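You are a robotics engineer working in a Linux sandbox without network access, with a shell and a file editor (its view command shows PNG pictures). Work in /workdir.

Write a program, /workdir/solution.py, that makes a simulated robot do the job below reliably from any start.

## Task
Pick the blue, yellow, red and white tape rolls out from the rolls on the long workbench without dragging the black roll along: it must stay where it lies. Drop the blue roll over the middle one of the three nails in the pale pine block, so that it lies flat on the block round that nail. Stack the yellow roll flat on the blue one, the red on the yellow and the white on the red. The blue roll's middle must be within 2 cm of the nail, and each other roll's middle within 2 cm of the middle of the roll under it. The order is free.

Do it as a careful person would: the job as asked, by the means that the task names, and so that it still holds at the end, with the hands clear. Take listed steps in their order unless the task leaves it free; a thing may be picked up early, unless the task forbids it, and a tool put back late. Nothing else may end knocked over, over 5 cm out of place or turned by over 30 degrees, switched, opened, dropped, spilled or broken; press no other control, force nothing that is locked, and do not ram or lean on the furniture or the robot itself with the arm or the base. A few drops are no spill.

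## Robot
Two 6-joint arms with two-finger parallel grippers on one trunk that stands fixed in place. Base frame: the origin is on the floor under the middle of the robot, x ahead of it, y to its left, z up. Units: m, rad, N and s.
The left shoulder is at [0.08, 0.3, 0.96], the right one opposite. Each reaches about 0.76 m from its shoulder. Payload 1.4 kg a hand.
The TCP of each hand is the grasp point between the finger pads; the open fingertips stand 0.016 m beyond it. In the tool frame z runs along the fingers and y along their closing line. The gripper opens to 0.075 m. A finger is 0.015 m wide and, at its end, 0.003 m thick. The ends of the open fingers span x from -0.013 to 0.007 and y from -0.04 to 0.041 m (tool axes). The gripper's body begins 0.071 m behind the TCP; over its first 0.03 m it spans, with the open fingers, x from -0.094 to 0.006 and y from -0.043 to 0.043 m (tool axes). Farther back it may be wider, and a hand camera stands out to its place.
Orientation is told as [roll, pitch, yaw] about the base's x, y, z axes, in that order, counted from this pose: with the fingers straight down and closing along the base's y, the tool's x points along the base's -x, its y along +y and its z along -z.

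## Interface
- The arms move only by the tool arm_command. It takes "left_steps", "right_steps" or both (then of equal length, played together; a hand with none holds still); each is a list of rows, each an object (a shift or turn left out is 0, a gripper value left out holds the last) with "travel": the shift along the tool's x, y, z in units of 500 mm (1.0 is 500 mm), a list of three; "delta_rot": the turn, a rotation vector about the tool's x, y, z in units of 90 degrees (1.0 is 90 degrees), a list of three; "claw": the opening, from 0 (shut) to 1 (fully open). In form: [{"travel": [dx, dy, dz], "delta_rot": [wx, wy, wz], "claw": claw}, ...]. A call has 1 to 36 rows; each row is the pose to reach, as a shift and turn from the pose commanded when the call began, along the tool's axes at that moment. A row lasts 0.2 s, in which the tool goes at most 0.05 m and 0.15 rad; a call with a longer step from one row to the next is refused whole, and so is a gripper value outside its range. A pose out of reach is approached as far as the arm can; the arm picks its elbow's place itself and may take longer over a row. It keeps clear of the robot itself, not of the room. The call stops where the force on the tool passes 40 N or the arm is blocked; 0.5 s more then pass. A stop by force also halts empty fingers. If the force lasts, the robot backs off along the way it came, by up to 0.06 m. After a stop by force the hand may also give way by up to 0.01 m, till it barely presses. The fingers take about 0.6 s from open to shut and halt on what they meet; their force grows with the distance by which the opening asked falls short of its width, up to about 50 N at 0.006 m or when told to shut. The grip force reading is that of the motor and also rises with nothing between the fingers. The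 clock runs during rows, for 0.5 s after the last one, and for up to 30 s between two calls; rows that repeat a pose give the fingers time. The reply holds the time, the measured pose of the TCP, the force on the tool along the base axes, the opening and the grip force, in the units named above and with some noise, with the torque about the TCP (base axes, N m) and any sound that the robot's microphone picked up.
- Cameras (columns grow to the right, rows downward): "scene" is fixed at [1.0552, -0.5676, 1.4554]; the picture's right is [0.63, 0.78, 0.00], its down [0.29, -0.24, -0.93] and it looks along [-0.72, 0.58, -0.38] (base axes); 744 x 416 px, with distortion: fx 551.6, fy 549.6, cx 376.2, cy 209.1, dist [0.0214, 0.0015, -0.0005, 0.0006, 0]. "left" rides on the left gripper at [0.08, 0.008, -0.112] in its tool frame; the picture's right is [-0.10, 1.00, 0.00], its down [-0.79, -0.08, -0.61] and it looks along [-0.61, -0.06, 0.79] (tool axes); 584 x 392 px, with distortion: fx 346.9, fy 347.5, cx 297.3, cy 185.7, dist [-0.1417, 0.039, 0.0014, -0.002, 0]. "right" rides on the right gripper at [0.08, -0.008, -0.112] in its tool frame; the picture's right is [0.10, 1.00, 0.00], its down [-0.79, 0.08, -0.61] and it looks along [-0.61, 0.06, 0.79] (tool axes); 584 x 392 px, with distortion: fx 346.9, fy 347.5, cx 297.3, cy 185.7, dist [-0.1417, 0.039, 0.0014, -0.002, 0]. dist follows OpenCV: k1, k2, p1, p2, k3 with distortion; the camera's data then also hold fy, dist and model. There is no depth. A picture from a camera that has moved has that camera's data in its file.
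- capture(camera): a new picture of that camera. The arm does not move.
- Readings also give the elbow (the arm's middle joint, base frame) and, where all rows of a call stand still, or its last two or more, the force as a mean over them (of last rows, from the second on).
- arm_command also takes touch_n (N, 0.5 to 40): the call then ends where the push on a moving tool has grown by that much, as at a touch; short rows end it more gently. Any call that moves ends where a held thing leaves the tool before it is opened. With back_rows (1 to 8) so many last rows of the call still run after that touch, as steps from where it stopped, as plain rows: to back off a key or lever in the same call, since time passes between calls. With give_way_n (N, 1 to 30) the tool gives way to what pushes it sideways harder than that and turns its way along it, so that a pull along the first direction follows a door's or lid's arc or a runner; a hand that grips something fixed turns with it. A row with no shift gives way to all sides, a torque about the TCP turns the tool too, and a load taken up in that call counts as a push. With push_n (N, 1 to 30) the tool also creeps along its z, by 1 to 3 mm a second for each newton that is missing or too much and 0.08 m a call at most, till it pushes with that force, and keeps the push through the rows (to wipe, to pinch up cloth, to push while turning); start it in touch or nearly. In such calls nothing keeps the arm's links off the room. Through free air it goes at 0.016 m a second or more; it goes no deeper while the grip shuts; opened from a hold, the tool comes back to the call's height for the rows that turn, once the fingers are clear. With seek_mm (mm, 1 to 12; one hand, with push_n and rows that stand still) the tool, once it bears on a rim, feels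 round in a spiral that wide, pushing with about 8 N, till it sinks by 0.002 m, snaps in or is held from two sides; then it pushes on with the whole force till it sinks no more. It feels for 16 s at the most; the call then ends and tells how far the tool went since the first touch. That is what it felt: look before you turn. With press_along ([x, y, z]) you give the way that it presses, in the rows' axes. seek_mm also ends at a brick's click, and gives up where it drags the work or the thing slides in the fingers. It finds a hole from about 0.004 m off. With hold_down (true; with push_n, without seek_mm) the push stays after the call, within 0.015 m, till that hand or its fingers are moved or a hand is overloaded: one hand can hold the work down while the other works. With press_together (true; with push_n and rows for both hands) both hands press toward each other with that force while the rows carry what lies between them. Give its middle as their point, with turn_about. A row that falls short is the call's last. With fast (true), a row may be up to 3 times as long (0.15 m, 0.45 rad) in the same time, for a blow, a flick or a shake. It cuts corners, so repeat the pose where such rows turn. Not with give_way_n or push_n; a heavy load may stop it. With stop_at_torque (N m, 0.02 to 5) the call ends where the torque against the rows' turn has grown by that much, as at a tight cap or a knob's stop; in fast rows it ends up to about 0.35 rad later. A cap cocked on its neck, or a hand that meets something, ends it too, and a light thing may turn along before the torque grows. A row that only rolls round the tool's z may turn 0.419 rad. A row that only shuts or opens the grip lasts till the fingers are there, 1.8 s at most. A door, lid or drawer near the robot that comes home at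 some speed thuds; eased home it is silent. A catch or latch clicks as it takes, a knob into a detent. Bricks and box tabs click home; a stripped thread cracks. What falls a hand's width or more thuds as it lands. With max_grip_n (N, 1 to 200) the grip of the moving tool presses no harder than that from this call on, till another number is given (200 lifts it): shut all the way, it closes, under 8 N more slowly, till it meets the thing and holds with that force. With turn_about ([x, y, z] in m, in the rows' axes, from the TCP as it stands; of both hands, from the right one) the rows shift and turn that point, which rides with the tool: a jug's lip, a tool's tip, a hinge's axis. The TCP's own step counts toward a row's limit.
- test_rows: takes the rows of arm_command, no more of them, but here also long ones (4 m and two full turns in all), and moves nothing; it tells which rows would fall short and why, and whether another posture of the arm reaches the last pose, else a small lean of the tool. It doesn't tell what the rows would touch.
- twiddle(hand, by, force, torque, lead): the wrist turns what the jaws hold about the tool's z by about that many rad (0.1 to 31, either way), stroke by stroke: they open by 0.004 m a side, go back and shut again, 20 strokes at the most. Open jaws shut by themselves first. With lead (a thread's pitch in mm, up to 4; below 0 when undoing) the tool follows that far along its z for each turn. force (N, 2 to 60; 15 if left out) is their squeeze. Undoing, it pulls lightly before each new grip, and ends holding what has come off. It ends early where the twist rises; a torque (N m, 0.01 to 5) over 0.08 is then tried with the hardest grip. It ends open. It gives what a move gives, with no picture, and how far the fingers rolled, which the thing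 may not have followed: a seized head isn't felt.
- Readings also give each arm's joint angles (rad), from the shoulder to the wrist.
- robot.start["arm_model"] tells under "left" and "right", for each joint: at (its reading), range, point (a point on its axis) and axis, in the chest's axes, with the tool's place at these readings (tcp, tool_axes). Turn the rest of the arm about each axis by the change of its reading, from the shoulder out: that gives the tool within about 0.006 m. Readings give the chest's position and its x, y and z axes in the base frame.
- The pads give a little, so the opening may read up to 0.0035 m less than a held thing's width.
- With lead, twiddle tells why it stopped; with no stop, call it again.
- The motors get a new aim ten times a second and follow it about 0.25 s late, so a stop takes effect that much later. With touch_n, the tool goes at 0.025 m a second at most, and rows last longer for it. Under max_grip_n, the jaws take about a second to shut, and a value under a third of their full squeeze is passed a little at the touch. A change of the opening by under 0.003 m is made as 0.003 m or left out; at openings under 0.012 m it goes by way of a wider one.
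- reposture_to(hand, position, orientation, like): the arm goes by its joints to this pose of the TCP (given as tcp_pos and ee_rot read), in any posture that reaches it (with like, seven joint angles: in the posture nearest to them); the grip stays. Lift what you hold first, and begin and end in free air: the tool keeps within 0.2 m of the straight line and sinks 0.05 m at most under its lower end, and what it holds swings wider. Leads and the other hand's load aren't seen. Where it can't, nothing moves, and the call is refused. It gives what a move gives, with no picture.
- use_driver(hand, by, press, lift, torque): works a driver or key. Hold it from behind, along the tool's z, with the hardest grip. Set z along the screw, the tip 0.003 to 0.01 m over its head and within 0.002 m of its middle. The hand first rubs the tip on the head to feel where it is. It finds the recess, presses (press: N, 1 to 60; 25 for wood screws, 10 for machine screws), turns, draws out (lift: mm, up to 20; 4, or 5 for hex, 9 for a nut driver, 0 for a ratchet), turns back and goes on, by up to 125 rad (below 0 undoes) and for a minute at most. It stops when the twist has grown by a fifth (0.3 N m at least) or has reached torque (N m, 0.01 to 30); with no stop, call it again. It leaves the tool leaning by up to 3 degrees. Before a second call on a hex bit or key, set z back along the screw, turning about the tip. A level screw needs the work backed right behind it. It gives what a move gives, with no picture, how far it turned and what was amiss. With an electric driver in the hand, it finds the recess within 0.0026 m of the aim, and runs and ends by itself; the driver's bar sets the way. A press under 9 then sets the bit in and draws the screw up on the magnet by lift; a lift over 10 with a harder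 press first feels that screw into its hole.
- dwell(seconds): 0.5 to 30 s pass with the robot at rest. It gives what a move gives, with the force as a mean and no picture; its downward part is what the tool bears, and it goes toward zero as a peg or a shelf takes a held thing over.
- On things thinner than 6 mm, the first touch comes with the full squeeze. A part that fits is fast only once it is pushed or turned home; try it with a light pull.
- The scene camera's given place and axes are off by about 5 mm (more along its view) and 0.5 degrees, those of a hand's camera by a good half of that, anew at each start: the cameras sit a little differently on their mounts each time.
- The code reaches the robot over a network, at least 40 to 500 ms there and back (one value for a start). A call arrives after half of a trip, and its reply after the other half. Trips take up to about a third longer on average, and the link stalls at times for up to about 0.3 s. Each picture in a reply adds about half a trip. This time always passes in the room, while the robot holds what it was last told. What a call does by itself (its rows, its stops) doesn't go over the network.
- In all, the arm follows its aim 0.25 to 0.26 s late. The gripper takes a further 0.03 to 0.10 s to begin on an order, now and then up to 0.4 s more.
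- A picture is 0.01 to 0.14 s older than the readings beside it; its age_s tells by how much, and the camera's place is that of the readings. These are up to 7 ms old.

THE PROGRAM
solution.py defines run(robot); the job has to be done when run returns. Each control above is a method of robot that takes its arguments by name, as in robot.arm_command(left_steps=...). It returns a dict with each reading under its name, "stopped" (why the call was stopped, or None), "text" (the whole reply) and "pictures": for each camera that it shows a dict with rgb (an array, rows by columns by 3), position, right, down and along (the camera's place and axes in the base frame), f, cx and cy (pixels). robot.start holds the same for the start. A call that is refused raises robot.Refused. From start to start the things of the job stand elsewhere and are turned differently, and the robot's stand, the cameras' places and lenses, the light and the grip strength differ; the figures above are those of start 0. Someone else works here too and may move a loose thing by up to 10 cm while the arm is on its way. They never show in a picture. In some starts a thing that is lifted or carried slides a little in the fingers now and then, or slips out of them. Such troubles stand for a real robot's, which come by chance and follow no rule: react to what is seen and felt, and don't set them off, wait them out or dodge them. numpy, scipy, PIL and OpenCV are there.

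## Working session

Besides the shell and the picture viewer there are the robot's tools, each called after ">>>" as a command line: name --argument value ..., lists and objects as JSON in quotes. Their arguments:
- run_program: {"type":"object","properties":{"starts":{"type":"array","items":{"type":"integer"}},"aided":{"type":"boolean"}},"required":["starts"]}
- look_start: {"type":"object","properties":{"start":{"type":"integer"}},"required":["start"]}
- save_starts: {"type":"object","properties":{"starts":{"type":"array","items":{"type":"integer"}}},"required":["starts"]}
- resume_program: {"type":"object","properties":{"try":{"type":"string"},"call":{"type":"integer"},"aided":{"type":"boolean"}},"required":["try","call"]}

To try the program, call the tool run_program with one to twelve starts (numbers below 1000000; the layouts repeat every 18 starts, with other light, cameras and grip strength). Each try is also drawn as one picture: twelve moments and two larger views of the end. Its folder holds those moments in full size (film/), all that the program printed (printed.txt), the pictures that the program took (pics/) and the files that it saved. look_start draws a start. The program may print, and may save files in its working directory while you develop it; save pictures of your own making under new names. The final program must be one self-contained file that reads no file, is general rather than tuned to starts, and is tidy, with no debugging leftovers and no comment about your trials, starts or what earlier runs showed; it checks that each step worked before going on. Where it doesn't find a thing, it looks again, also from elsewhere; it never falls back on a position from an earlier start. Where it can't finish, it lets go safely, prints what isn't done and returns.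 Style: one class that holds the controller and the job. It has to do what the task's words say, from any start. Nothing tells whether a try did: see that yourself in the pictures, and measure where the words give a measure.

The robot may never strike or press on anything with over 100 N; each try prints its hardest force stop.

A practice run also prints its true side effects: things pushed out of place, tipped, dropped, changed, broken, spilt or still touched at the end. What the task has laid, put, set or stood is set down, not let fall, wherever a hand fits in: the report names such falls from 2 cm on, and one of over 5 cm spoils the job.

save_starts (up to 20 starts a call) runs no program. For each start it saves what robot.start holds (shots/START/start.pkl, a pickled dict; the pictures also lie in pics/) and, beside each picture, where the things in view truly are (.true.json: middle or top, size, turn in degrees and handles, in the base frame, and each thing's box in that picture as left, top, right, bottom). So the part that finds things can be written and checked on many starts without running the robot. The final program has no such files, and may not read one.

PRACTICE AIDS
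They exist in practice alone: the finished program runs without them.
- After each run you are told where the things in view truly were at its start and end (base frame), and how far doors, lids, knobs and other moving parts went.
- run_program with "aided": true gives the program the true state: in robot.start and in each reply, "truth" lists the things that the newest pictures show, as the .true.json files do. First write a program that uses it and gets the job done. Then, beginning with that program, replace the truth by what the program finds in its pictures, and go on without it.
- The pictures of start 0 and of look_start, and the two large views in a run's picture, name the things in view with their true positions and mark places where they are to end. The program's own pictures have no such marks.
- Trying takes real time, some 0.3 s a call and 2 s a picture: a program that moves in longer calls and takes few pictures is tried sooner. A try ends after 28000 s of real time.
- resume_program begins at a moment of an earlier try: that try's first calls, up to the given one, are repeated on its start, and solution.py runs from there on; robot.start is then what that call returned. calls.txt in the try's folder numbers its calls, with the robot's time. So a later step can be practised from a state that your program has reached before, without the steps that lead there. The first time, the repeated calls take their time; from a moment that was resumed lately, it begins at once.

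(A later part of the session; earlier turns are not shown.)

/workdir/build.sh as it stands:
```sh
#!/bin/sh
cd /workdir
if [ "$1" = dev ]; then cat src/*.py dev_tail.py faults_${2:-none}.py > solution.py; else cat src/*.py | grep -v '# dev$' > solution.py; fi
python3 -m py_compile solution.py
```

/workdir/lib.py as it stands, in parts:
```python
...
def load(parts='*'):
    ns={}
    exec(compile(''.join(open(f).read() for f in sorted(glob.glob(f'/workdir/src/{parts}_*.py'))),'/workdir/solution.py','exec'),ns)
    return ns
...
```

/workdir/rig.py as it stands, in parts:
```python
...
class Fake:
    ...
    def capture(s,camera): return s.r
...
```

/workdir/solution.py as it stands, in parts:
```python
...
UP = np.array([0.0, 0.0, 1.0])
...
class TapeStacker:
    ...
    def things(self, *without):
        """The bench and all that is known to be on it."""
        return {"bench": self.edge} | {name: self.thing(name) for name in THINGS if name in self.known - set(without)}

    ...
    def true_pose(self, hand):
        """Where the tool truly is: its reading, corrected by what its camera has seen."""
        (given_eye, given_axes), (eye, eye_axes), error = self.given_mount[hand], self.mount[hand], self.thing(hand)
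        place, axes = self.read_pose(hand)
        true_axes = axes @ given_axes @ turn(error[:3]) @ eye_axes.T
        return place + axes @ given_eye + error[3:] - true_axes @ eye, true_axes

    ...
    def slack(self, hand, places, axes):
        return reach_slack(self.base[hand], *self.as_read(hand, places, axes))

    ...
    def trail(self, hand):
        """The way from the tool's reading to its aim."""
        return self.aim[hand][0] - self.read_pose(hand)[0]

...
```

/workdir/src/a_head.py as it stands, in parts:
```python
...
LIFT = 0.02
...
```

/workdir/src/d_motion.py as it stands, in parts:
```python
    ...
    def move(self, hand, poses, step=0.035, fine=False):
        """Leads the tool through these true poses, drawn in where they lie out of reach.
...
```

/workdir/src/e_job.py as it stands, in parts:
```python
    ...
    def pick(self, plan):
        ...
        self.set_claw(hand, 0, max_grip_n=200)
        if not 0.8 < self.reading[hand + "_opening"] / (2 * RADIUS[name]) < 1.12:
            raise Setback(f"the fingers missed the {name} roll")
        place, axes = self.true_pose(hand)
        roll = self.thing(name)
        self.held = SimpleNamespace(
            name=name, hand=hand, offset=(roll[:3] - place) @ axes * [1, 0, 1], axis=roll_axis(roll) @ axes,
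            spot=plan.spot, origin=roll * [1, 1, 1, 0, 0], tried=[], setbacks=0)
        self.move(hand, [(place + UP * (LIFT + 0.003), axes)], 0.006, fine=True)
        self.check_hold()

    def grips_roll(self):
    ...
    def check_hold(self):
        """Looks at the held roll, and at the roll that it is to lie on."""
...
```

>>> resume_program --try "027_start822742" --call 69 --aided true

```text
start 822742: the program ran to its end; ended at 106 s after 6 calls; force stops 0; side effects: tape roll is still touched; picture: runs/034_start822742/film.png
truly, at the start (base frame, m): tape roll middle [0.61, 0.038, 0.977], turned -180.0 degrees; pine block middle [0.612, -0.161, 0.96], turned -123.0 degrees; tape roll middle [0.605, 0.03, 0.958], turned 180.0 degrees; tape roll middle [0.654, 0.015, 0.939], turned -180.0 degrees; tape roll middle [0.599, 0.005, 0.939], turned -180.0 degrees; third started nail middle [0.573, -0.219, 0.995], slid to 0.0 (shut 0.0, open 0.023); second started nail middle [0.612, -0.161, 0.995], slid to 0.0 (shut 0.0, open 0.023); tape roll middle [0.62, 0.08, 0.939], turned -180.0 degrees; first started nail middle [0.651, -0.103, 0.995], slid to 0.0 (shut 0.0, open 0.023); bench vice spindle handle middle [0.382, 0.645, 0.966], turned to -0.0 degrees (shut 0.0, open 4320.0); bench vice moving jaw middle [0.52, 0.645, 1.025], slid to -0.0 (shut 0.0, open 0.072); hex key drawer middle [0.749, -0.46, 0.72], slid to 0.0 (shut 0.0, open 0.296); flat file middle [0.787, 0.2, 0.943], turned -89.0 degrees; bench vice swivel body middle [0.616, 0.645, 1.017], turned to 0.0 degrees (shut -45.0, open 45.0)
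truly, at the end (base frame, m): tape roll middle [0.612, -0.163, 0.999], turned 163.0 degrees; pine block middle [0.612, -0.161, 0.96], turned -123.0 degrees; tape roll middle [0.611, -0.165, 1.018], turned 155.0 degrees; tape roll middle [0.657, 0.016, 0.94], turned -174.0 degrees; tape roll middle [0.598, 0.005, 0.939], turned -179.0 degrees; tape roll middle [0.62, 0.08, 0.939], turned -180.0 degrees; first started nail middle [0.651, -0.103, 0.995], slid to 0.0 (shut 0.0, open 0.023); flat file middle [0.787, 0.2, 0.943], turned -89.0 degrees; flat screwdriver middle [0.842, 0.205, 0.943], turned -91.0 degrees; third started nail middle [0.573, -0.219, 0.995], slid to 0.0 (shut 0.0, open 0.023); marked plate middle [0.885, -0.06, 0.932], turned -95.0 degrees; centre punch middle [0.873, 0.24, 0.936], turned -88.0 degrees; sanding block middle [0.915, -0.21, 0.945], turned -87.0 degrees; second slotted screw middle [0.98, 0.15, 0.965], turned to 0.0 degrees (shut 0.0, open 720.0); lapped plates middle [1.0, -0.05, 0.935], turned -88.0 degrees; hinge board middle [0.98, 0.18, 0.947], turned -90.0 degrees
truly, parts that move: third started nail slides from 0 (shut) to 23 (open) mm: 0 at the start, 0 to 0 on the way, 0 at the end; second started nail slides from 0 (shut) to 23 (open) mm: 0 at the start, 0 to 0 on the way, 0 at the end; first started nail slides from 0 (shut) to 23 (open) mm: 0 at the start, 0 to 0 on the way, 0 at the end; bench vice spindle handle turns from 0 (shut) to 4320 (open) degrees: -0 at the start, -0 to -0 on the way, -0 at the end; bench vice moving jaw slides from 0 (shut) to 72 (open) mm: -0 at the start, -0 to -0 on the way, -0 at the end; hex key drawer slides from 0 (shut) to 296 (open) mm: 0 at the start, 0 to 0 on the way, 0 at the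 end; bench vice swivel body turns from -45 (shut) to 45 (open) degrees: 0 at the start, 0 to 0 on the way, 0 at the end; second slotted screw turns from 0 (shut) to 720 (open) degrees: 0 at the start, 0 to 0 on the way, 0 at the end
before 101.2 [0.6514, 0.0185, 0.9561] 0.075 0.1 [-7.4, 3.1, -2.0] None {'blue': ([0.612, -0.163, 0.999], 0), 'yellow': ([0.611, -0.165, 1.018], 0), 'red': ([0.654, 0.015, 0.939], 0), 'white': ([0.599, 0.005, 0.939], 0), 'black': ([0.62, 0.08, 0.939], 0)}
soft 103.8 [0.6519, 0.0183, 0.9571] 0.0587 9.7 [-2.2, 0.4, 0.1] None {'blue': ([0.612, -0.163, 0.999], 0), 'yellow': ([0.611, -0.165, 1.018], 0), 'red': ([0.654, 0.017, 0.94], 0), 'white': ([0.598, 0.005, 0.939], 0), 'black': ([0.62, 0.08, 0.939], 0)}
soft 103.8 [0.6519, 0.0183, 0.9571] 0.0587 9.7 [-2.2, 0.4, 0.1] None {'blue': ([0.612, -0.163, 0.999], 0), 'yellow': ([0.611, -0.165, 1.018], 0), 'red': ([0.654, 0.017, 0.94], 0), 'white': ([0.598, 0.005, 0.939], 0), 'black': ([0.62, 0.08, 0.939], 0)}
hard 105.7 [0.6537, 0.0176, 0.9581] 0.057 59.6 [11.4, -6.3, 4.4] None {'blue': ([0.612, -0.163, 0.999], 0), 'yellow': ([0.611, -0.165, 1.018], 0), 'red': ([0.657, 0.016, 0.94], 1), 'white': ([0.598, 0.005, 0.939], 0), 'black': ([0.62, 0.08, 0.939], 0)}
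```

```bash
cd /workdir && ./build.sh && md5sum solution.py
```

```text
ca83ed49365a22c843f95f26b9b2c07f  solution.py
```

```bash
cd /workdir && cat > t_grip.py <<'E'
import glob,pickle,numpy as np,sys,collections
COL = {.072: 'blue', .068: 'yellow', .066: 'red', .061: 'white', .071: 'black'}
D={v:k for k,v in COL.items()}
rows=[]
for d in sorted(glob.glob('runs/02[0-8]*'))+sorted(glob.glob('runs/01[5-9]*')):
    try: L=pickle.load(open(d+'/log.pkl','rb'))
    except Exception: continue
    for i,e in enumerate(L):
        if e['f']=='arm_command' and e['k'].get('max_grip_n')==6 and i+3<len(L) and L[i+1].get('k',{}).get('max_grip_n')==200:
            h='left' if 'left_steps' in e['k'] else 'right'
            nxt=next((x for x in L[i+2:i+5] if 'snap' in x),None)
            prv=next((x for x in L[i-1::-1] if 'snap' in x),None)
            if not nxt or not nxt['snap'][0]['held']: continue
            n=nxt['snap'][0]['held'].name
            T0,T1=prv['snap'][3],nxt['snap'][3]
            mv=np.round((T1[n][:3]-T0[n][:3])*1e3) if n in T0 and n in T1 else None
            bl=np.round(np.linalg.norm(T1['black'][:3]-T0['black'][:3])*1e3,1) if 'black' in T0 else None
            rows.append((d[5:],n,h[0],round((D[n]-e['r'][h+'_opening'])*1e3,1),round((D[n]-L[i+1]['r'][h+'_opening'])*1e3,1),round((D[n]-L[i+2]['r'].get(h+'_opening',0))*1e3,1),round(-e['r'][h+'_ee_rot'][1],2),mv,bl))
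print(len(rows))
for n in ('blue','yellow','red','white'):
    a=np.array([r[3:6] for r in rows if r[1]==n]);print(n,len(a),'soft',np.percentile(a[:,0],[0,10,50,90,100]),'hard',np.percentile(a[:,1],[0,10,50,90,100]),'lift',np.percentile(a[:,2],[0,10,50,90,100]))
for r in sorted(rows,key=lambda r:-r[4])[:15]: print(r)
print([r for r in rows if r[8]])
E
python3 t_grip.py; sed -n 20,75p src/a_head.py
```

```text
306
blue 66 soft [ 0.9   1.5   6.6  10.35 10.5 ] hard [ 1.7  2.2 10.1 10.8 11.1] lift [ 1.7  2.2 10.1 10.8 11.1]
yellow 60 soft [0.7  0.99 7.   9.7  9.9 ] hard [ 1.3   1.69  9.6  10.3  10.4 ] lift [ 1.3   1.69  9.6  10.3  10.4 ]
red 107 soft [0.7 7.1 8.5 9.5 9.6] hard [ 1.5  8.4  9.7 10.1 10.2] lift [ 1.5  8.4  9.7 10.1 10.2]
white 73 soft [0.1 0.5 5.9 8.5 8.6] hard [0.9  1.02 8.4  9.1  9.3 ] lift [0.9  1.02 8.4  9.1  9.3 ]
('024_start509', 'blue', 'r', 10.2, 11.1, 11.1, 1.13, array([ 3.,  2., 17.]), np.float64(0.0))
('016_start49', 'blue', 'r', 10.3, 11.0, 11.0, 0.99, None, None)
('021_start513', 'blue', 'r', 10.4, 10.9, 10.9, 1.01, array([ 2.,  2., 20.]), np.float64(0.0))
('025_start502', 'blue', 'r', 10.3, 10.9, 10.9, 1.0, array([-2.,  0., 18.]), np.float64(0.0))
('015_start102', 'blue', 'r', 10.4, 10.9, 10.9, 0.96, array([ 2.,  0., 17.]), np.float64(0.0))
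('021_start504', 'blue', 'r', 10.3, 10.8, 10.8, 0.71, array([-1., -2., 15.]), np.float64(0.0))
('021_start509', 'blue', 'r', 10.2, 10.8, 10.8, 1.13, array([ 0.,  2., 14.]), np.float64(0.0))
('022_start509', 'blue', 'r', 10.5, 10.8, 10.8, 1.14, array([ 0.,  2., 13.]), np.float64(0.0))
('022_start509', 'blue', 'r', 10.2, 10.8, 10.8, 1.14, array([-4.,  1., 19.]), np.float64(0.0))
('023_start516', 'blue', 'r', 10.4, 10.8, 10.8, 0.97, array([ 1.,  1., 19.]), np.float64(0.0))
('024_start509', 'blue', 'r', 10.2, 10.8, 10.8, 1.15, array([-3.,  2., 17.]), np.float64(0.0))
('025_start526', 'blue', 'l', 5.0, 10.8, 10.8, 0.98, array([-2.,  0., 14.]), np.float64(0.0))
('025_start526', 'blue', 'l', 10.4, 10.8, 10.8, 1.04, array([ 1.,  2., 14.]), np.float64(0.0))
('025_start534', 'blue', 'r', 10.2, 10.8, 10.8, 0.97, array([ 3.,  2., 16.]), np.float64(0.0))
('025_start534', 'blue', 'r', 10.2, 10.8, 10.8, 0.69, array([ 1.,  0., 11.]), np.float64(0.0))
[]

# The things of the job (m).
ORDER = ("blue", "yellow", "red", "white")
RADIUS = {"blue": 0.0329, "yellow": 0.0314, "red": 0.0302, "white": 0.0282, "black": 0.0324}
BORE = {"blue": 0.0199, "yellow": 0.0186, "red": 0.0182, "white": 0.0166, "black": 0.0192}
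THINGS = ("block", *RADIUS)
ROLL_H = 0.019
BEVEL = 0.001
BLOCK = np.array([0.22, 0.08, 0.06])
NAIL_PITCH = 0.07
NAIL_H = 0.025
BLOCK_RANGE = 0.1 + np.hypot(*BLOCK[:2]) / 2
BENCH_Z = 0.93
BENCH_THICK = 0.04

# The tint of the bench's wood, and how far that may stray before it counts as a camera's colour cast.
WOOD_TINT = np.array([0.2, -0.44, 5.2])
WOOD_SPREAD = np.array([0.05, 0.05, np.inf])

# The robot (m, rad).  WRIST leads from the crossing of the last two joints to the TCP, in tool axes.
HANDS = ("left", "right")
UP = np.array([0.0, 0.0, 1.0])
TOOL_DOWN = np.diag([-1.0, 1.0, -1.0])
FULL_OPEN = 0.075
SHOULDER_OUT, UPPER_ARM, FOREARM, WRIST_LINK = 0.02, 0.264, 0.2523, 0.0743
FOREARM_CRANK, WRIST_RANGE = 0.24, 1.53
WRIST = np.array([0.045, 0, 0.1657])
CAMERA_RADIUS = 0.012
USUAL_SAG, USUAL_TRAIL = 0.009, np.array([0.018, 0.018, 0.027])
FRICTION_PLAY = np.array([0.015, 0.009, 0.024])
SIGHT_LINE = np.array([-0.39, 0, 0.92])

# The grip: fingertips this far above the roll's foot, its middle this far ahead of the TCP.
TIP_GAP = 0.006
GRIP_AHEAD = 0.005
GRIP_TOLERANCE = np.array([0.004, 0.002, 0.0025])
STAND_OFF = 0.09
LIFT = 0.02
RELAY_COST = 0.08
LEANS = np.radians(np.arange(30, 83, 2.5))
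SWERVES = np.radians(np.arange(-50, 51, 5))
TIPS = np.radians(np.arange(-9, 10, 3))

# Outline of a finger as its camera sees it: tool x, distance outside the pad, tool z.
FINGER_OUTLINE = np.array([
    [-26.9, 0.4, -12], [-21.4, 0.4, -3], [-14.6, 0.4, 6], [-7.6, 0.4, 13.5], [-5.3, 0.4, 15.8],
    [5.8, 0.4, 16], [5.8, 3.0, 16], [5.8, 3.5, 13.5], [5.8, 5.6, 2], [5.8, 6.8, -6],
    [5.8, 9.6, -16], [5.8, 14.9, -28]]) / 1000
FINGER_ROOT = np.array([[6.4, 23, -50], [6.4, 25, -66], [-55, 25, -66], [-55, 0.4, -58]]) / 1000

# Filter state.  Camera: turn (own axes), shift.  Block: middle, yaw.  Roll: middle, tilt.
SLOT = {"left": slice(0, 6), "right": slice(6, 12), "scene": slice(12, 18), "block": slice(18, 22)}
SLOT.update({name: slice(22 + 5 * i, 27 + 5 * i) for i, name in enumerate(RADIUS)})
STATE_SIZE = 47

# How a hand camera's pose error wanders between pictures: anyway, over a long way, and per radian of swing.
```

```bash
cd /workdir && cat > probe.py <<'E'
COL = {.072: 'blue', .068: 'yellow', .066: 'red', .061: 'white', .071: 'black'}
def run(robot):
    r = robot.start; p = robot.capture(camera='left')
    print(r.get('time'), r.get('left_tcp_pos'), r.get('left_ee_rot'), r.get('left_opening'), r.get('left_wrist_force'), r.get('stopped'),
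          {COL.get(t['size'][1], '?'): (t['centre'], t['tilt']) for t in p.get('truth', []) if t['name'] == 'tape roll'})
E
cp probe.py solution.py
```

```text
(no output)
```

>>> resume_program --try "027_start822742" --call 72 --aided true

```text
start 822742: the program ran to its end; ended at 107 s after 1 calls; force stops 0; side effects: tape roll is still touched; picture: runs/035_start822742/film.png
truly, at the start (base frame, m): tape roll middle [0.61, 0.038, 0.977], turned -180.0 degrees; pine block middle [0.612, -0.161, 0.96], turned -123.0 degrees; tape roll middle [0.605, 0.03, 0.958], turned 180.0 degrees; tape roll middle [0.654, 0.015, 0.939], turned -180.0 degrees; tape roll middle [0.599, 0.005, 0.939], turned -180.0 degrees; third started nail middle [0.573, -0.219, 0.995], slid to 0.0 (shut 0.0, open 0.023); second started nail middle [0.612, -0.161, 0.995], slid to 0.0 (shut 0.0, open 0.023); tape roll middle [0.62, 0.08, 0.939], turned -180.0 degrees; first started nail middle [0.651, -0.103, 0.995], slid to 0.0 (shut 0.0, open 0.023); bench vice spindle handle middle [0.382, 0.645, 0.966], turned to -0.0 degrees (shut 0.0, open 4320.0); bench vice moving jaw middle [0.52, 0.645, 1.025], slid to -0.0 (shut 0.0, open 0.072); hex key drawer middle [0.749, -0.46, 0.72], slid to 0.0 (shut 0.0, open 0.296); flat file middle [0.787, 0.2, 0.943], turned -89.0 degrees; bench vice swivel body middle [0.616, 0.645, 1.017], turned to 0.0 degrees (shut -45.0, open 45.0)
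truly, at the end (base frame, m): tape roll middle [0.612, -0.163, 0.999], turned 163.0 degrees; pine block middle [0.612, -0.161, 0.96], turned -123.0 degrees; tape roll middle [0.611, -0.165, 1.018], turned 155.0 degrees; tape roll middle [0.654, 0.018, 0.96], turned -175.0 degrees; tape roll middle [0.598, 0.005, 0.939], turned -179.0 degrees; tape roll middle [0.62, 0.08, 0.939], turned -180.0 degrees; first started nail middle [0.651, -0.103, 0.995], slid to 0.0 (shut 0.0, open 0.023); flat file middle [0.787, 0.2, 0.943], turned -89.0 degrees; flat screwdriver middle [0.842, 0.205, 0.943], turned -91.0 degrees; third started nail middle [0.573, -0.219, 0.995], slid to 0.0 (shut 0.0, open 0.023); marked plate middle [0.885, -0.06, 0.932], turned -95.0 degrees; centre punch middle [0.873, 0.24, 0.936], turned -88.0 degrees; sanding block middle [0.915, -0.21, 0.945], turned -87.0 degrees; second slotted screw middle [0.98, 0.15, 0.965], turned to 0.0 degrees (shut 0.0, open 720.0); lapped plates middle [1.0, -0.05, 0.935], turned -88.0 degrees; hinge board middle [0.98, 0.18, 0.947], turned -90.0 degrees
truly, parts that move: third started nail slides from 0 (shut) to 23 (open) mm: 0 at the start, 0 to 0 on the way, 0 at the end; second started nail slides from 0 (shut) to 23 (open) mm: 0 at the start, 0 to 0 on the way, 0 at the end; first started nail slides from 0 (shut) to 23 (open) mm: 0 at the start, 0 to 0 on the way, 0 at the end; bench vice spindle handle turns from 0 (shut) to 4320 (open) degrees: -0 at the start, -0 to -0 on the way, -0 at the end; bench vice moving jaw slides from 0 (shut) to 72 (open) mm: -0 at the start, -0 to -0 on the way, -0 at the end; hex key drawer slides from 0 (shut) to 296 (open) mm: 0 at the start, 0 to 0 on the way, 0 at the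 end; bench vice swivel body turns from -45 (shut) to 45 (open) degrees: 0 at the start, 0 to 0 on the way, 0 at the end; second slotted screw turns from 0 (shut) to 720 (open) degrees: 0 at the start, 0 to 0 on the way, 0 at the end
106.6 [0.6508, 0.0193, 0.9771] [-0.077, -0.927, -0.293] 0.0571 [-11.8, 5.3, -3.8] None {'blue': ([0.612, -0.163, 0.999], 0), 'yellow': ([0.611, -0.165, 1.018], 0), 'red': ([0.654, 0.018, 0.96], 0), 'white': ([0.598, 0.005, 0.939], 0), 'black': ([0.62, 0.08, 0.939], 0)}
```

>>> resume_program --try "027_start822742" --call 74 --aided true

```text
start 822742: the program ran to its end; ended at 111 s after 1 calls; force stops 0; side effects: tape roll is still touched; picture: runs/036_start822742/film.png
truly, at the start (base frame, m): tape roll middle [0.61, 0.038, 0.977], turned -180.0 degrees; pine block middle [0.612, -0.161, 0.96], turned -123.0 degrees; tape roll middle [0.605, 0.03, 0.958], turned 180.0 degrees; tape roll middle [0.654, 0.015, 0.939], turned -180.0 degrees; tape roll middle [0.599, 0.005, 0.939], turned -180.0 degrees; third started nail middle [0.573, -0.219, 0.995], slid to 0.0 (shut 0.0, open 0.023); second started nail middle [0.612, -0.161, 0.995], slid to 0.0 (shut 0.0, open 0.023); tape roll middle [0.62, 0.08, 0.939], turned -180.0 degrees; first started nail middle [0.651, -0.103, 0.995], slid to 0.0 (shut 0.0, open 0.023); bench vice spindle handle middle [0.382, 0.645, 0.966], turned to -0.0 degrees (shut 0.0, open 4320.0); bench vice moving jaw middle [0.52, 0.645, 1.025], slid to -0.0 (shut 0.0, open 0.072); hex key drawer middle [0.749, -0.46, 0.72], slid to 0.0 (shut 0.0, open 0.296); flat file middle [0.787, 0.2, 0.943], turned -89.0 degrees; bench vice swivel body middle [0.616, 0.645, 1.017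], turned to 0.0 degrees (shut -45.0, open 45.0)
truly, at the end (base frame, m): tape roll middle [0.612, -0.163, 0.999], turned 163.0 degrees; pine block middle [0.612, -0.161, 0.96], turned -123.0 degrees; tape roll middle [0.611, -0.165, 1.018], turned 155.0 degrees; tape roll middle [0.57, 0.165, 0.957], turned -169.0 degrees; tape roll middle [0.584, 0.006, 0.939], turned -170.0 degrees; tape roll middle [0.616, 0.084, 0.939], turned 179.0 degrees; flat file middle [0.787, 0.2, 0.943], turned -89.0 degrees; third started nail middle [0.573, -0.219, 0.995], slid to 0.0 (shut 0.0, open 0.023); flat screwdriver middle [0.842, 0.205, 0.943], turned -91.0 degrees; first started nail middle [0.651, -0.103, 0.995], slid to 0.0 (shut 0.0, open 0.023); centre punch middle [0.873, 0.24, 0.936], turned -88.0 degrees; steel plate middle [0.86, 0.42, 0.934], turned -92.0 degrees; marked plate middle [0.885, -0.06, 0.932], turned -95.0 degrees; second slotted screw middle [0.98, 0.15, 0.965], turned to 0.0 degrees (shut 0.0, open 720.0); hinge board middle [0.98, 0.18, 0.947], turned -90.0 degrees; first slotted screw middle [0.98, 0.21, 0.965], turned to 0.0 degrees (shut 0.0, open 720.0)
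truly, parts that move: third started nail slides from 0 (shut) to 23 (open) mm: 0 at the start, 0 to 0 on the way, 0 at the end; second started nail slides from 0 (shut) to 23 (open) mm: 0 at the start, 0 to 0 on the way, 0 at the end; first started nail slides from 0 (shut) to 23 (open) mm: 0 at the start, 0 to 0 on the way, 0 at the end; bench vice spindle handle turns from 0 (shut) to 4320 (open) degrees: -0 at the start, -0 to -0 on the way, -0 at the end; bench vice moving jaw slides from 0 (shut) to 72 (open) mm: -0 at the start, -0 to -0 on the way, -0 at the end; hex key drawer slides from 0 (shut) to 296 (open) mm: 0 at the start, 0 to 0 on the way, 0 at the end; bench vice swivel body turns from -45 (shut) to 45 (open) degrees: 0 at the start, 0 to 0 on the way, 0 at the end; second slotted screw turns from 0 (shut) to 720 (open) degrees: 0 at the start, 0 to 0 on the way, 0 at the end
110.2 [0.5669, 0.1662, 0.9743] [-0.068, -0.918, -0.209] 0.057 [8.7, -3.0, 0.9] None {'blue': ([0.612, -0.163, 0.999], 0), 'yellow': ([0.611, -0.165, 1.018], 0), 'red': ([0.57, 0.165, 0.957], 1), 'white': ([0.584, 0.006, 0.939], 0), 'black': ([0.616, 0.084, 0.939], 0)}
```

```bash
cd /workdir && ./build.sh && md5sum solution.py; grep -n "plan\|travel\|held" runs/028_start822742/notes.txt | cut -c1-170 | head -40
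```

```text
ca83ed49365a22c843f95f26b9b2c07f  solution.py
5:[3] travel left 13 room 0.165 slack 0.029
10:[5] travel left 7 room 0.103 slack 0.020
15:[7] travel left 15 room 0.104 slack 0.019
17:[8] travel right 12 room 0.154 slack 0.019
22:[10] travel right 9 room 0.100 slack 0.020
27:[12] plan blue right [60. 31.] None 0.97 0.0
28:[12] travel right 5 room 0.064 slack 0.021
51:[28]    held [8.3 0.1 5.4] tilt [-0.7  0.8] true [   0.607    0.037    0.989 -179.       1.   ]
53:[28] travel right 13 room 0.023 slack 0.027
58:[31]    held [7.9 0.4 5.8] tilt [-0.1  0.3] true [  0.612  -0.162   1.036 163.      1.   ]
62:[33]    held [8.  0.2 5.6] tilt [-0.1  0.1] true [  0.612  -0.162   1.013 163.      0.   ]
76:[40] plan yellow right [55. 41.] None 0.96 0.0
77:[40] travel right 9 room 0.025 slack 0.070
97:[53]    held [8.5 0.3 9.5] tilt [-0.3  0.4] true [   0.605    0.029    0.977 -178.       0.   ]
99:[53] travel right 13 room 0.027 slack 0.015
103:[55]    held [8.7 0.3 9. ] tilt [-0.4  0.8] true [  0.608  -0.159   1.032 156.      1.   ]
107:[57]    held [8.9 0.3 8.9] tilt [-0.5  0.8] true [  0.609  -0.164   1.032 155.      1.   ]
111:[59]    held [8.8 0.3 8.8] tilt [-0.2 -0.1] true [  0.612  -0.164   1.031 155.      0.   ]
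123:[65] plan red left [ 53. -21.] [0.57036026 0.16397428 0.9395     0.         0.        ] 0.5 0.54
124:[65] travel right 13 room 0.048 slack 0.041
126:[66] travel left 19 room 0.044 slack 0.043
146:[79]    held [ 5.2 -0.1 12. ] tilt [0.1 1.5] true [   0.655    0.013    0.96  -175.       0.   ]
148:[79] travel left 11 room 0.014 slack 0.010
152:[81]    held [ 5.4 -0.2 12.2] tilt [0.4 2. ] true [   0.569    0.164    0.957 -169.       0.   ]
156:[83]    held [ 5.  -0.1 11.4] tilt [-0.3 -0.3] true [   0.57     0.168    0.947 -169.       1.   ]
166:[88] plan red right [65. 42.] None 0.46 0.29
167:[88] travel left 12 room 0.054 slack 0.040
169:[89] travel right 24 room 0.048 slack 0.043
188:[101]    held [ 4.6 -0.   7.3] tilt [ 0.4 -0.6] true [   0.567    0.169    0.955 -168.       1.   ]
190:[101] travel right 20 room 0.023 slack 0.015
194:[103]    held [5.  0.1 6.5] tilt [0.4 0.1] true [  0.612  -0.163   1.048 163.      3.   ]
198:[105]    held [5.3 0.  6.2] tilt [ 0.2 -0.7] true [  0.612  -0.163   1.045 163.      3.   ]
208:[110] plan white right [53. 29.] None 0.98 0.0
209:[110] travel right 10 room 0.022 slack 0.086
234:[126]    held [ 5.1 -0.   5.8] tilt [-0.7  1.3] true [   0.596    0.006    0.954 -180.       1.   ]
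236:[126] travel right 14 room 0.018 slack 0.015
240:[128]    held [ 5.3 -0.1  5.8] tilt [-0.5  1.2] true [  0.613  -0.161   1.065 164.      1.   ]
244:[130]    held [ 5.4 -0.1  5.6] tilt [-0.2 -0.3] true [  0.612  -0.161   1.065 164.      1.   ]
254:[135] travel right 6 room 0.043 slack 0.029
258:[137] travel right 10 room 0.080 slack 0.030
```

```bash
cd /workdir && cat lib.py | head -30; cat > t_lift.py <<'E'
from lib import *
import glob,pickle
np.set_printoptions(suppress=True,linewidth=200,precision=1)
ns={};exec(open('solution.py').read(),ns);TS=ns['TapeStacker'];UP=ns['UP']
rows=[]
for d in sorted(glob.glob('runs/02[1-8]*')):
    try: L=pickle.load(open(d+'/log.pkl','rb'))
    except Exception: continue
    for i,e in enumerate(L):
        if e['f']=='arm_command' and e['k'].get('max_grip_n')==200 and i+4<len(L) and 'snap' in L[i+2] and L[i+2]['snap'][0]['held'] and L[i+3]['f']=='arm_command':
            j=TS.__new__(TS);j.__dict__.update(L[i+2]['snap'][0]);j.reading=L[i+1]['r'];h=j.held.hand;n=j.held.name
            try: p,ax=j.true_pose(h)
            except Exception as x: print(x);continue
            tr=j.trail(h);lift=(np.array(L[i+1]['r'][h+'_tcp_pos'])-e['r'][h+'_tcp_pos'])
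            R=np.array([r['travel'] for r in L[i+3]['k'][h+'_steps']])*0.5@j.aim[h][1].T
            sl=[j.slack(h,p+tr+UP*u,ax) for u in (0,.01,.02)]
            shape=ns['roll_shape'](n,j.held.offset,j.held.axis)
            room=ns['clearances'](shape,p,ax,{k:v for k,v in j.things(n).items() if k!='bench'}).min()
            rows.append((d[5:],n,h[0],lift[2]*1e3,tr[2]*1e3,room*1e3,R[0,2]*1e3,np.hypot(*R[0,:2])*1e3,*(np.array(sl)*1e3)))
for n in ('blue','yellow','red','white'):
    a=np.array([r[3:] for r in rows if r[1]==n]);print(n,len(a),'lift trail room row1z row1xy slack0 slack10 slack20');print(np.percentile(a,[0,10,50,90,100],axis=0))
for r in sorted(rows,key=lambda r:r[8])[:14]: print(r[:3],np.array(r[3:]))
E
python3 t_lift.py; grep -n "cmd" runs/028_start822742/notes.txt | sed -n '48,56p' | cut -c1-170
```

```text
import glob,pickle,numpy as np,cv2,time
np.set_printoptions(suppress=True,linewidth=170)
def load(parts='*'):
    ns={}
    exec(compile(''.join(open(f).read() for f in sorted(glob.glob(f'/workdir/src/{parts}_*.py'))),'/workdir/solution.py','exec'),ns)
    return ns
def overlay(S,J,view):
    im=np.clip(view.rgb[...,::-1],0,255).astype(np.uint8).copy(); im[view.hand>0]=im[view.hand>0]//2+[0,0,40]
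    th=J.things()
    for n in th:
        P=S['match_contour'](view,n,th,2)[0]
        for u in S['project'](view,P): cv2.circle(im,tuple(np.round(u*16).astype(int).tolist()),10,(0,255,0) if n in J.seen else (255,0,255),-1,cv2.LINE_AA,4)
    return im
COL={.072:'blue',.068:'yellow',.066:'red',.061:'white',.071:'black'}
def truth(T):
    o={}
    for t in T:
        if t['name']=='tape roll': o.setdefault(COL.get(t['size'][1],'?'),np.array(t['centre']))
        if t['name']=='pine block': o['block']=np.r_[t['centre'],np.radians(t['yaw'])]
    return o
blue 42 lift trail room row1z row1xy slack0 slack10 slack20
[[  9.6  -1.7  -7.   -2.7   1.7  18.2  14.2  10. ]
 [ 12.7  -0.3  12.3  -1.2   2.   20.5  16.4  11.8]
 [ 16.4   4.4  16.    4.3  16.6  99.8  93.9  87.9]
 [ 19.5   9.   20.9  14.5  19.3 124.2 118.5 112.7]
 [ 23.2  11.9  33.8  16.8  20.8 148.1 142.3 136.4]]
yellow 36 lift trail room row1z row1xy slack0 slack10 slack20
[[  5.5  -3.7   2.1  -2.5   1.3   3.8  -0.4  -4.7]
 [ 13.3  -2.3  10.2   2.2   1.8  16.8  12.7   8.5]
 [ 16.6   1.6  14.3  10.    2.9  51.4  45.4  39.4]
 [ 20.3   8.   20.3  17.5  18.5  98.6  93.5  88.1]
 [ 27.1  12.  198.3  25.4  19.5 168.2 162.4 156.3]]
red 72 lift trail room row1z row1xy slack0 slack10 slack20
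[[  8.9  -3.6  -4.4  -3.    0.5   8.6   4.8   0.8]
 [ 10.4  -2.1   0.2   2.9   1.4  15.6  12.5   9.1]
 [ 16.    3.   19.2  11.7   2.4  63.6  58.7  53.7]
 [ 21.7  12.2  28.6  18.2   5.5 190.1 195.9 194.9]
 [ 24.5  14.2  92.9  21.3  19.5 213.6 208.6 204.3]]
white 46 lift trail room row1z row1xy slack0 slack10 slack20
[[  8.4  -3.7   6.8  -2.    1.4   6.5   2.3  -2.1]
 [ 10.   -2.6  11.9   2.1   1.9  19.7  15.8  11.7]
 [ 17.6   0.6  14.9  11.7   4.9  45.6  40.6  35.4]
 [ 20.6  12.1  28.6  18.8  16.9 143.  137.8 132.3]
 [ 22.9  13.5 192.7  27.3  18.6 167.3 161.6 155.7]]
('023_start519', 'yellow', 'r') [19.7 -2.1 16.4  2.1 17.4  3.8 -0.4 -4.7]
('023_start519', 'white', 'r') [20.1 -2.1 25.1 18.1 16.   6.5  2.3 -2.1]
('025_start502', 'red', 'l') [22.4 -3.2  3.2 19.2 17.3  8.6  4.8  0.8]
('023_start510', 'white', 'r') [20.  -0.4 15.1 16.4 16.6  8.7  4.7  0.6]
('023_start516', 'white', 'r') [20.7 -1.1 25.5 17.1 16.6  9.1  4.5 -0.2]
('025_start502', 'red', 'r') [16.7  0.2 35.7 21.3 18.9 10.5  7.2  3.7]
('028_start822742', 'red', 'l') [20.4 -2.7  1.3 18.7 16.9 10.7  6.8  2.7]
('022_start517', 'red', 'r') [10.3  8.4 26.8  7.6  2.3 11.   7.7  4.1]
('024_start509', 'red', 'l') [20.8 -1.7  2.3 17.7  0.5 12.5  8.4  4.2]
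('025_start547', 'red', 'r') [15.6 -0.1 27.9 16.1  2.  13.7 10.4  6.9]
('021_start509', 'yellow', 'r') [18.8 -2.6 15.2 24.3 16.8 14.9 11.   6.9]
('022_start509', 'yellow', 'r') [18.9 -2.4 15.5 24.1 17.3 14.9 11.   6.9]
('024_start509', 'yellow', 'r') [20.2 -3.7 16.6 25.4 16.7 15.4 11.5  7.5]
('023_start554', 'red', 'l') [20.9 -2.1  2.2 18.1  1.4 15.5 10.7  5.8]
141:[76]   cmd l 2 t108 lag [-1.3 -1.6  5.3] F [-4.  2.  0.] op 0.058 5.5 tcp [0.6498 0.0115 0.9501] 
142:[77]   cmd l 1 t110 lag [-1.2 -1.5  5.3] F [-4.  1.  0.] op 0.057 59.0 tcp [0.6499 0.0116 0.9501] 
143:[78]   cmd l 4 t111 lag [-1.4 -1.   2.7] F [-9.  4. -2.] op 0.057 58.8 tcp [0.6497 0.0122 0.9704] 
149:[80]   cmd l 10 t115 lag [-0.6 -2.3 -7. ] F [ 8. -2.  0.] op 0.057 58.7 tcp [0.5632 0.1634 0.9677] 
153:[82]   cmd l 2 t117 lag [-1.2 -1.1 -8.6] F [ 5. -2.  0.] op 0.057 58.3 tcp [0.5632 0.167  0.9562] 
158:[84]   cmd l 1 t118 lag [-0.7 -0.9 -5.3] F [ 3. -1.  1.] op 0.057 58.4 tcp [0.5634 0.1669 0.9544] 
160:[85]   cmd l 1 t119 lag [-1.4 -0.8 -4.5] F [ 4. -1.  1.] op 0.057 58.4 tcp [0.5628 0.167  0.9511] 
162:[86]   cmd l 2 t121 lag [-1.1 -0.7 -4.2] F [ 3. -1.  1.] op 0.075 0.1 tcp [0.5631 0.1671 0.9514] 
163:[87]   cmd l 8 t123 lag [ 4.5 -2.4 -0.1] F [ 4. -1. -1.] op 0.075 0.1 tcp [0.5211 0.178  0.9959] 
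```

```bash
cd /workdir && md5sum solution.py && cat > t_nudge.py <<'E'
import glob,pickle,numpy as np,sys
np.set_printoptions(suppress=True,precision=1)
tot=0
for d in sorted(sum([glob.glob('runs/'+p+'*') for p in sys.argv[1:]],[])):
    try: L=pickle.load(open(d+'/log.pkl','rb'))
    except Exception: continue
    inj='INJECT' in open(d+'/printed.txt').read()
    S=[(i,e['snap']) for i,e in enumerate(L) if 'snap' in e and e['snap'][3]]
    if not S or inj: continue
    tot+=1
    for (i,a),(k,b) in zip(S,S[1:]):
        held={x[0]['held'].name for x in (a,b) if x[0]['held']}
        for n in set(a[3])&set(b[3])-held:
            m=(b[3][n][:3]-a[3][n][:3])*1e3
            if np.linalg.norm(m)>1.8: print(d[5:],i,k,n,m,'held',[x[0]['held'] and x[0]['held'].name for x in (a,b)],'target',b[0]['attempts'][-1].name if b[0]['attempts'] else None)
print(tot,'tries')
E
python3 t_nudge.py '02[0-8]'
```

```text
ca83ed49365a22c843f95f26b9b2c07f  solution.py
028_start898553 42 46 yellow [-8.  0.  0.] held [None, 'blue'] target blue
028_start898553 84 88 white [-4. -2.  0.] held [None, 'red'] target red
028_start898553 116 120 yellow [ 2. -1.  0.] held ['red', None] target None
2 tries
```

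```bash
cd /workdir && cat > t_nudge.py <<'E'
import glob,pickle,numpy as np,sys,collections
np.set_printoptions(suppress=True,precision=1)
tot=0;picks=0
for d in sorted(sum([glob.glob('runs/'+p+'*') for p in sys.argv[1:]],[])):
    try: L=pickle.load(open(d+'/log.pkl','rb'))
    except Exception: continue
    S=[(i,e['snap']) for i,e in enumerate(L) if 'snap' in e and e['snap'][3]]
    if not S: continue
    tot+=1
    slip=next((i for i,e in enumerate(L) if 'INJECT' in str(e['r'].get('stopped'))),1e9)
    inj=[l.strip()[7:20] for l in open(d+'/printed.txt') if 'INJECT' in l]
    for (i,a),(k,b) in zip(S,S[1:]):
        if k>=slip: break
        held={x[0]['held'].name for x in (a,b) if x[0]['held']}
        picks+=bool(b[0]['held'] and not a[0]['held'])
        for n in set(a[3])&set(b[3])-held:
            m=(b[3][n][:3]-a[3][n][:3])*1e3
            if np.linalg.norm(m)>2.5 or (n=='black' and np.linalg.norm(m)>.5): print(d[5:],i,k,n,m,'held',[x[0]['held'] and x[0]['held'].name for x in (a,b)],'target',b[0]['attempts'][-1].name if b[0]['attempts'] else None,inj)
print(tot,'tries',picks,'picks')
E
python3 t_nudge.py '02[0-8]'
```

```text
021_start504 28 32 blue [ 4. -4. 28.] held [None, 'yellow'] target yellow ["('moved', 'bl", "('slide', 're", "('slide', 'wh"]
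021_start504 32 34 blue [ -45. -274.    6.] held ['yellow', 'yellow'] target yellow ["('moved', 'bl", "('slide', 're", "('slide', 'wh"]
021_start504 35 39 blue [ 2. -2.  1.] held ['yellow', 'yellow'] target yellow ["('moved', 'bl", "('slide', 're", "('slide', 'wh"]
021_start504 40 44 blue [1. 0. 4.] held ['yellow', 'yellow'] target yellow ["('moved', 'bl", "('slide', 're", "('slide', 'wh"]
021_start504 45 49 blue [ 0.  0. -3.] held ['yellow', 'yellow'] target yellow ["('moved', 'bl", "('slide', 're", "('slide', 'wh"]
021_start504 50 52 blue [ -2.   0. -22.] held ['yellow', 'yellow'] target yellow ["('moved', 'bl", "('slide', 're", "('slide', 'wh"]
021_start504 52 56 blue [  2.   1. -52.] held ['yellow', None] target None ["('moved', 'bl", "('slide', 're", "('slide', 'wh"]
021_start504 124 128 white [-6. -2.  0.] held [None, 'red'] target red ["('moved', 'bl", "('slide', 're", "('slide', 'wh"]
021_start509 79 83 white [-3. -1.  0.] held [None, 'red'] target red ["('moved', 'ye", "('slide', 're", "('block', 'wh"]
021_start513 103 107 white [-5. -2.  0.] held [None, 'red'] target red ["('moved', 'bl", "('slide', 'ye", "('slide', 're", "('slide', 'wh"]
021_start562 72 76 white [-3.  0.  0.] held [None, 'red'] target red ["('block', 'ye", "('slide', 're"]
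022_start554 87 91 white [-6. -2.  0.] held [None, 'red'] target red ['moved blue [ ', 'moved yellow ', "('block', 're", "('block', 'wh"]
023_start516 68 72 white [-3. -1.  0.] held [None, 'red'] target red ['tilt blue -0.', 'tilt yellow -', 'tilt red 0.2', 'tilt white -0']
023_start523 128 130 red [ 2. -1.  4.] held ['white', 'white'] target white ['tilt blue 0.2', 'tilt yellow -', 'tilt red -0.2', 'tilt white 0.']
023_start523 130 140 red [-6.  2. -4.] held ['white', None] target None ['tilt blue 0.2', 'tilt yellow -', 'tilt red -0.2', 'tilt white 0.']
024_start554 92 96 white [-5. -2.  0.] held [None, 'red'] target red ['moved blue [ ', 'moved yellow ', "('block', 're", "('block', 'wh"]
025_start502 77 81 white [-7.  0.  0.] held [None, 'red'] target red ['moved red [-0']
025_start534 191 193 block [  4. -13.   0.] held ['white', 'white'] target white ["('block', 'bl", 'moved red [-0', "('block', 'wh"]
025_start534 191 193 blue [  5. -12.   0.] held ['white', 'white'] target white ["('block', 'bl", 'moved red [-0', "('block', 'wh"]
025_start534 191 193 red [  9. -25.   0.] held ['white', 'white'] target white ["('block', 'bl", 'moved red [-0', "('block', 'wh"]
025_start534 191 193 yellow [  4. -13.   0.] held ['white', 'white'] target white ["('block', 'bl", 'moved red [-0', "('block', 'wh"]
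025_start534 243 247 red [4. 2. 0.] held ['white', None] target None ["('block', 'bl", 'moved red [-0', "('block', 'wh"]
025_start558 124 128 white [-3.  0.  0.] held [None, 'red'] target red ["('block', 'bl", "('block', 'ye", "('block', 're"]
028_start898553 42 46 yellow [-8.  0.  0.] held [None, 'blue'] target blue []
028_start898553 84 88 white [-4. -2.  0.] held [None, 'red'] target red []
32 tries 196 picks
```

```bash
cd /workdir && cp -r src old/src_027 && python3 - <<'E'
p='src/e_job.py';s=open(p).read()
old='''        self.move(hand, [(place + UP * (LIFT + 0.003), axes)], 0.006, fine=True)
        self.check_hold()
'''
new='''        self.lift(hand)
        self.check_hold()

    def lift(self, hand):
        """Raises the tool straight up by a roll's height, and by up to as much again as far as the arm reaches."""
        place, axes = self.true_pose(hand)
        heights = LIFT + np.linspace(0.003, LIFT, 7)
        reached = self.slack(hand, place + self.trail(hand) + np.outer(heights, UP), axes) > 0.004
        self.move(hand, [(place + UP * heights[reached].max(initial=heights[0]), axes)], 0.006, fine=True)
'''
assert s.count(old)==1
open(p,'w').write(s.replace(old,new))
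E
grep -n "def lift\|\.lift\b" src/*.py; ./build.sh dev none
```

```text
src/e_job.py:191:        self.lift(hand)
src/e_job.py:194:    def lift(self, hand):
```

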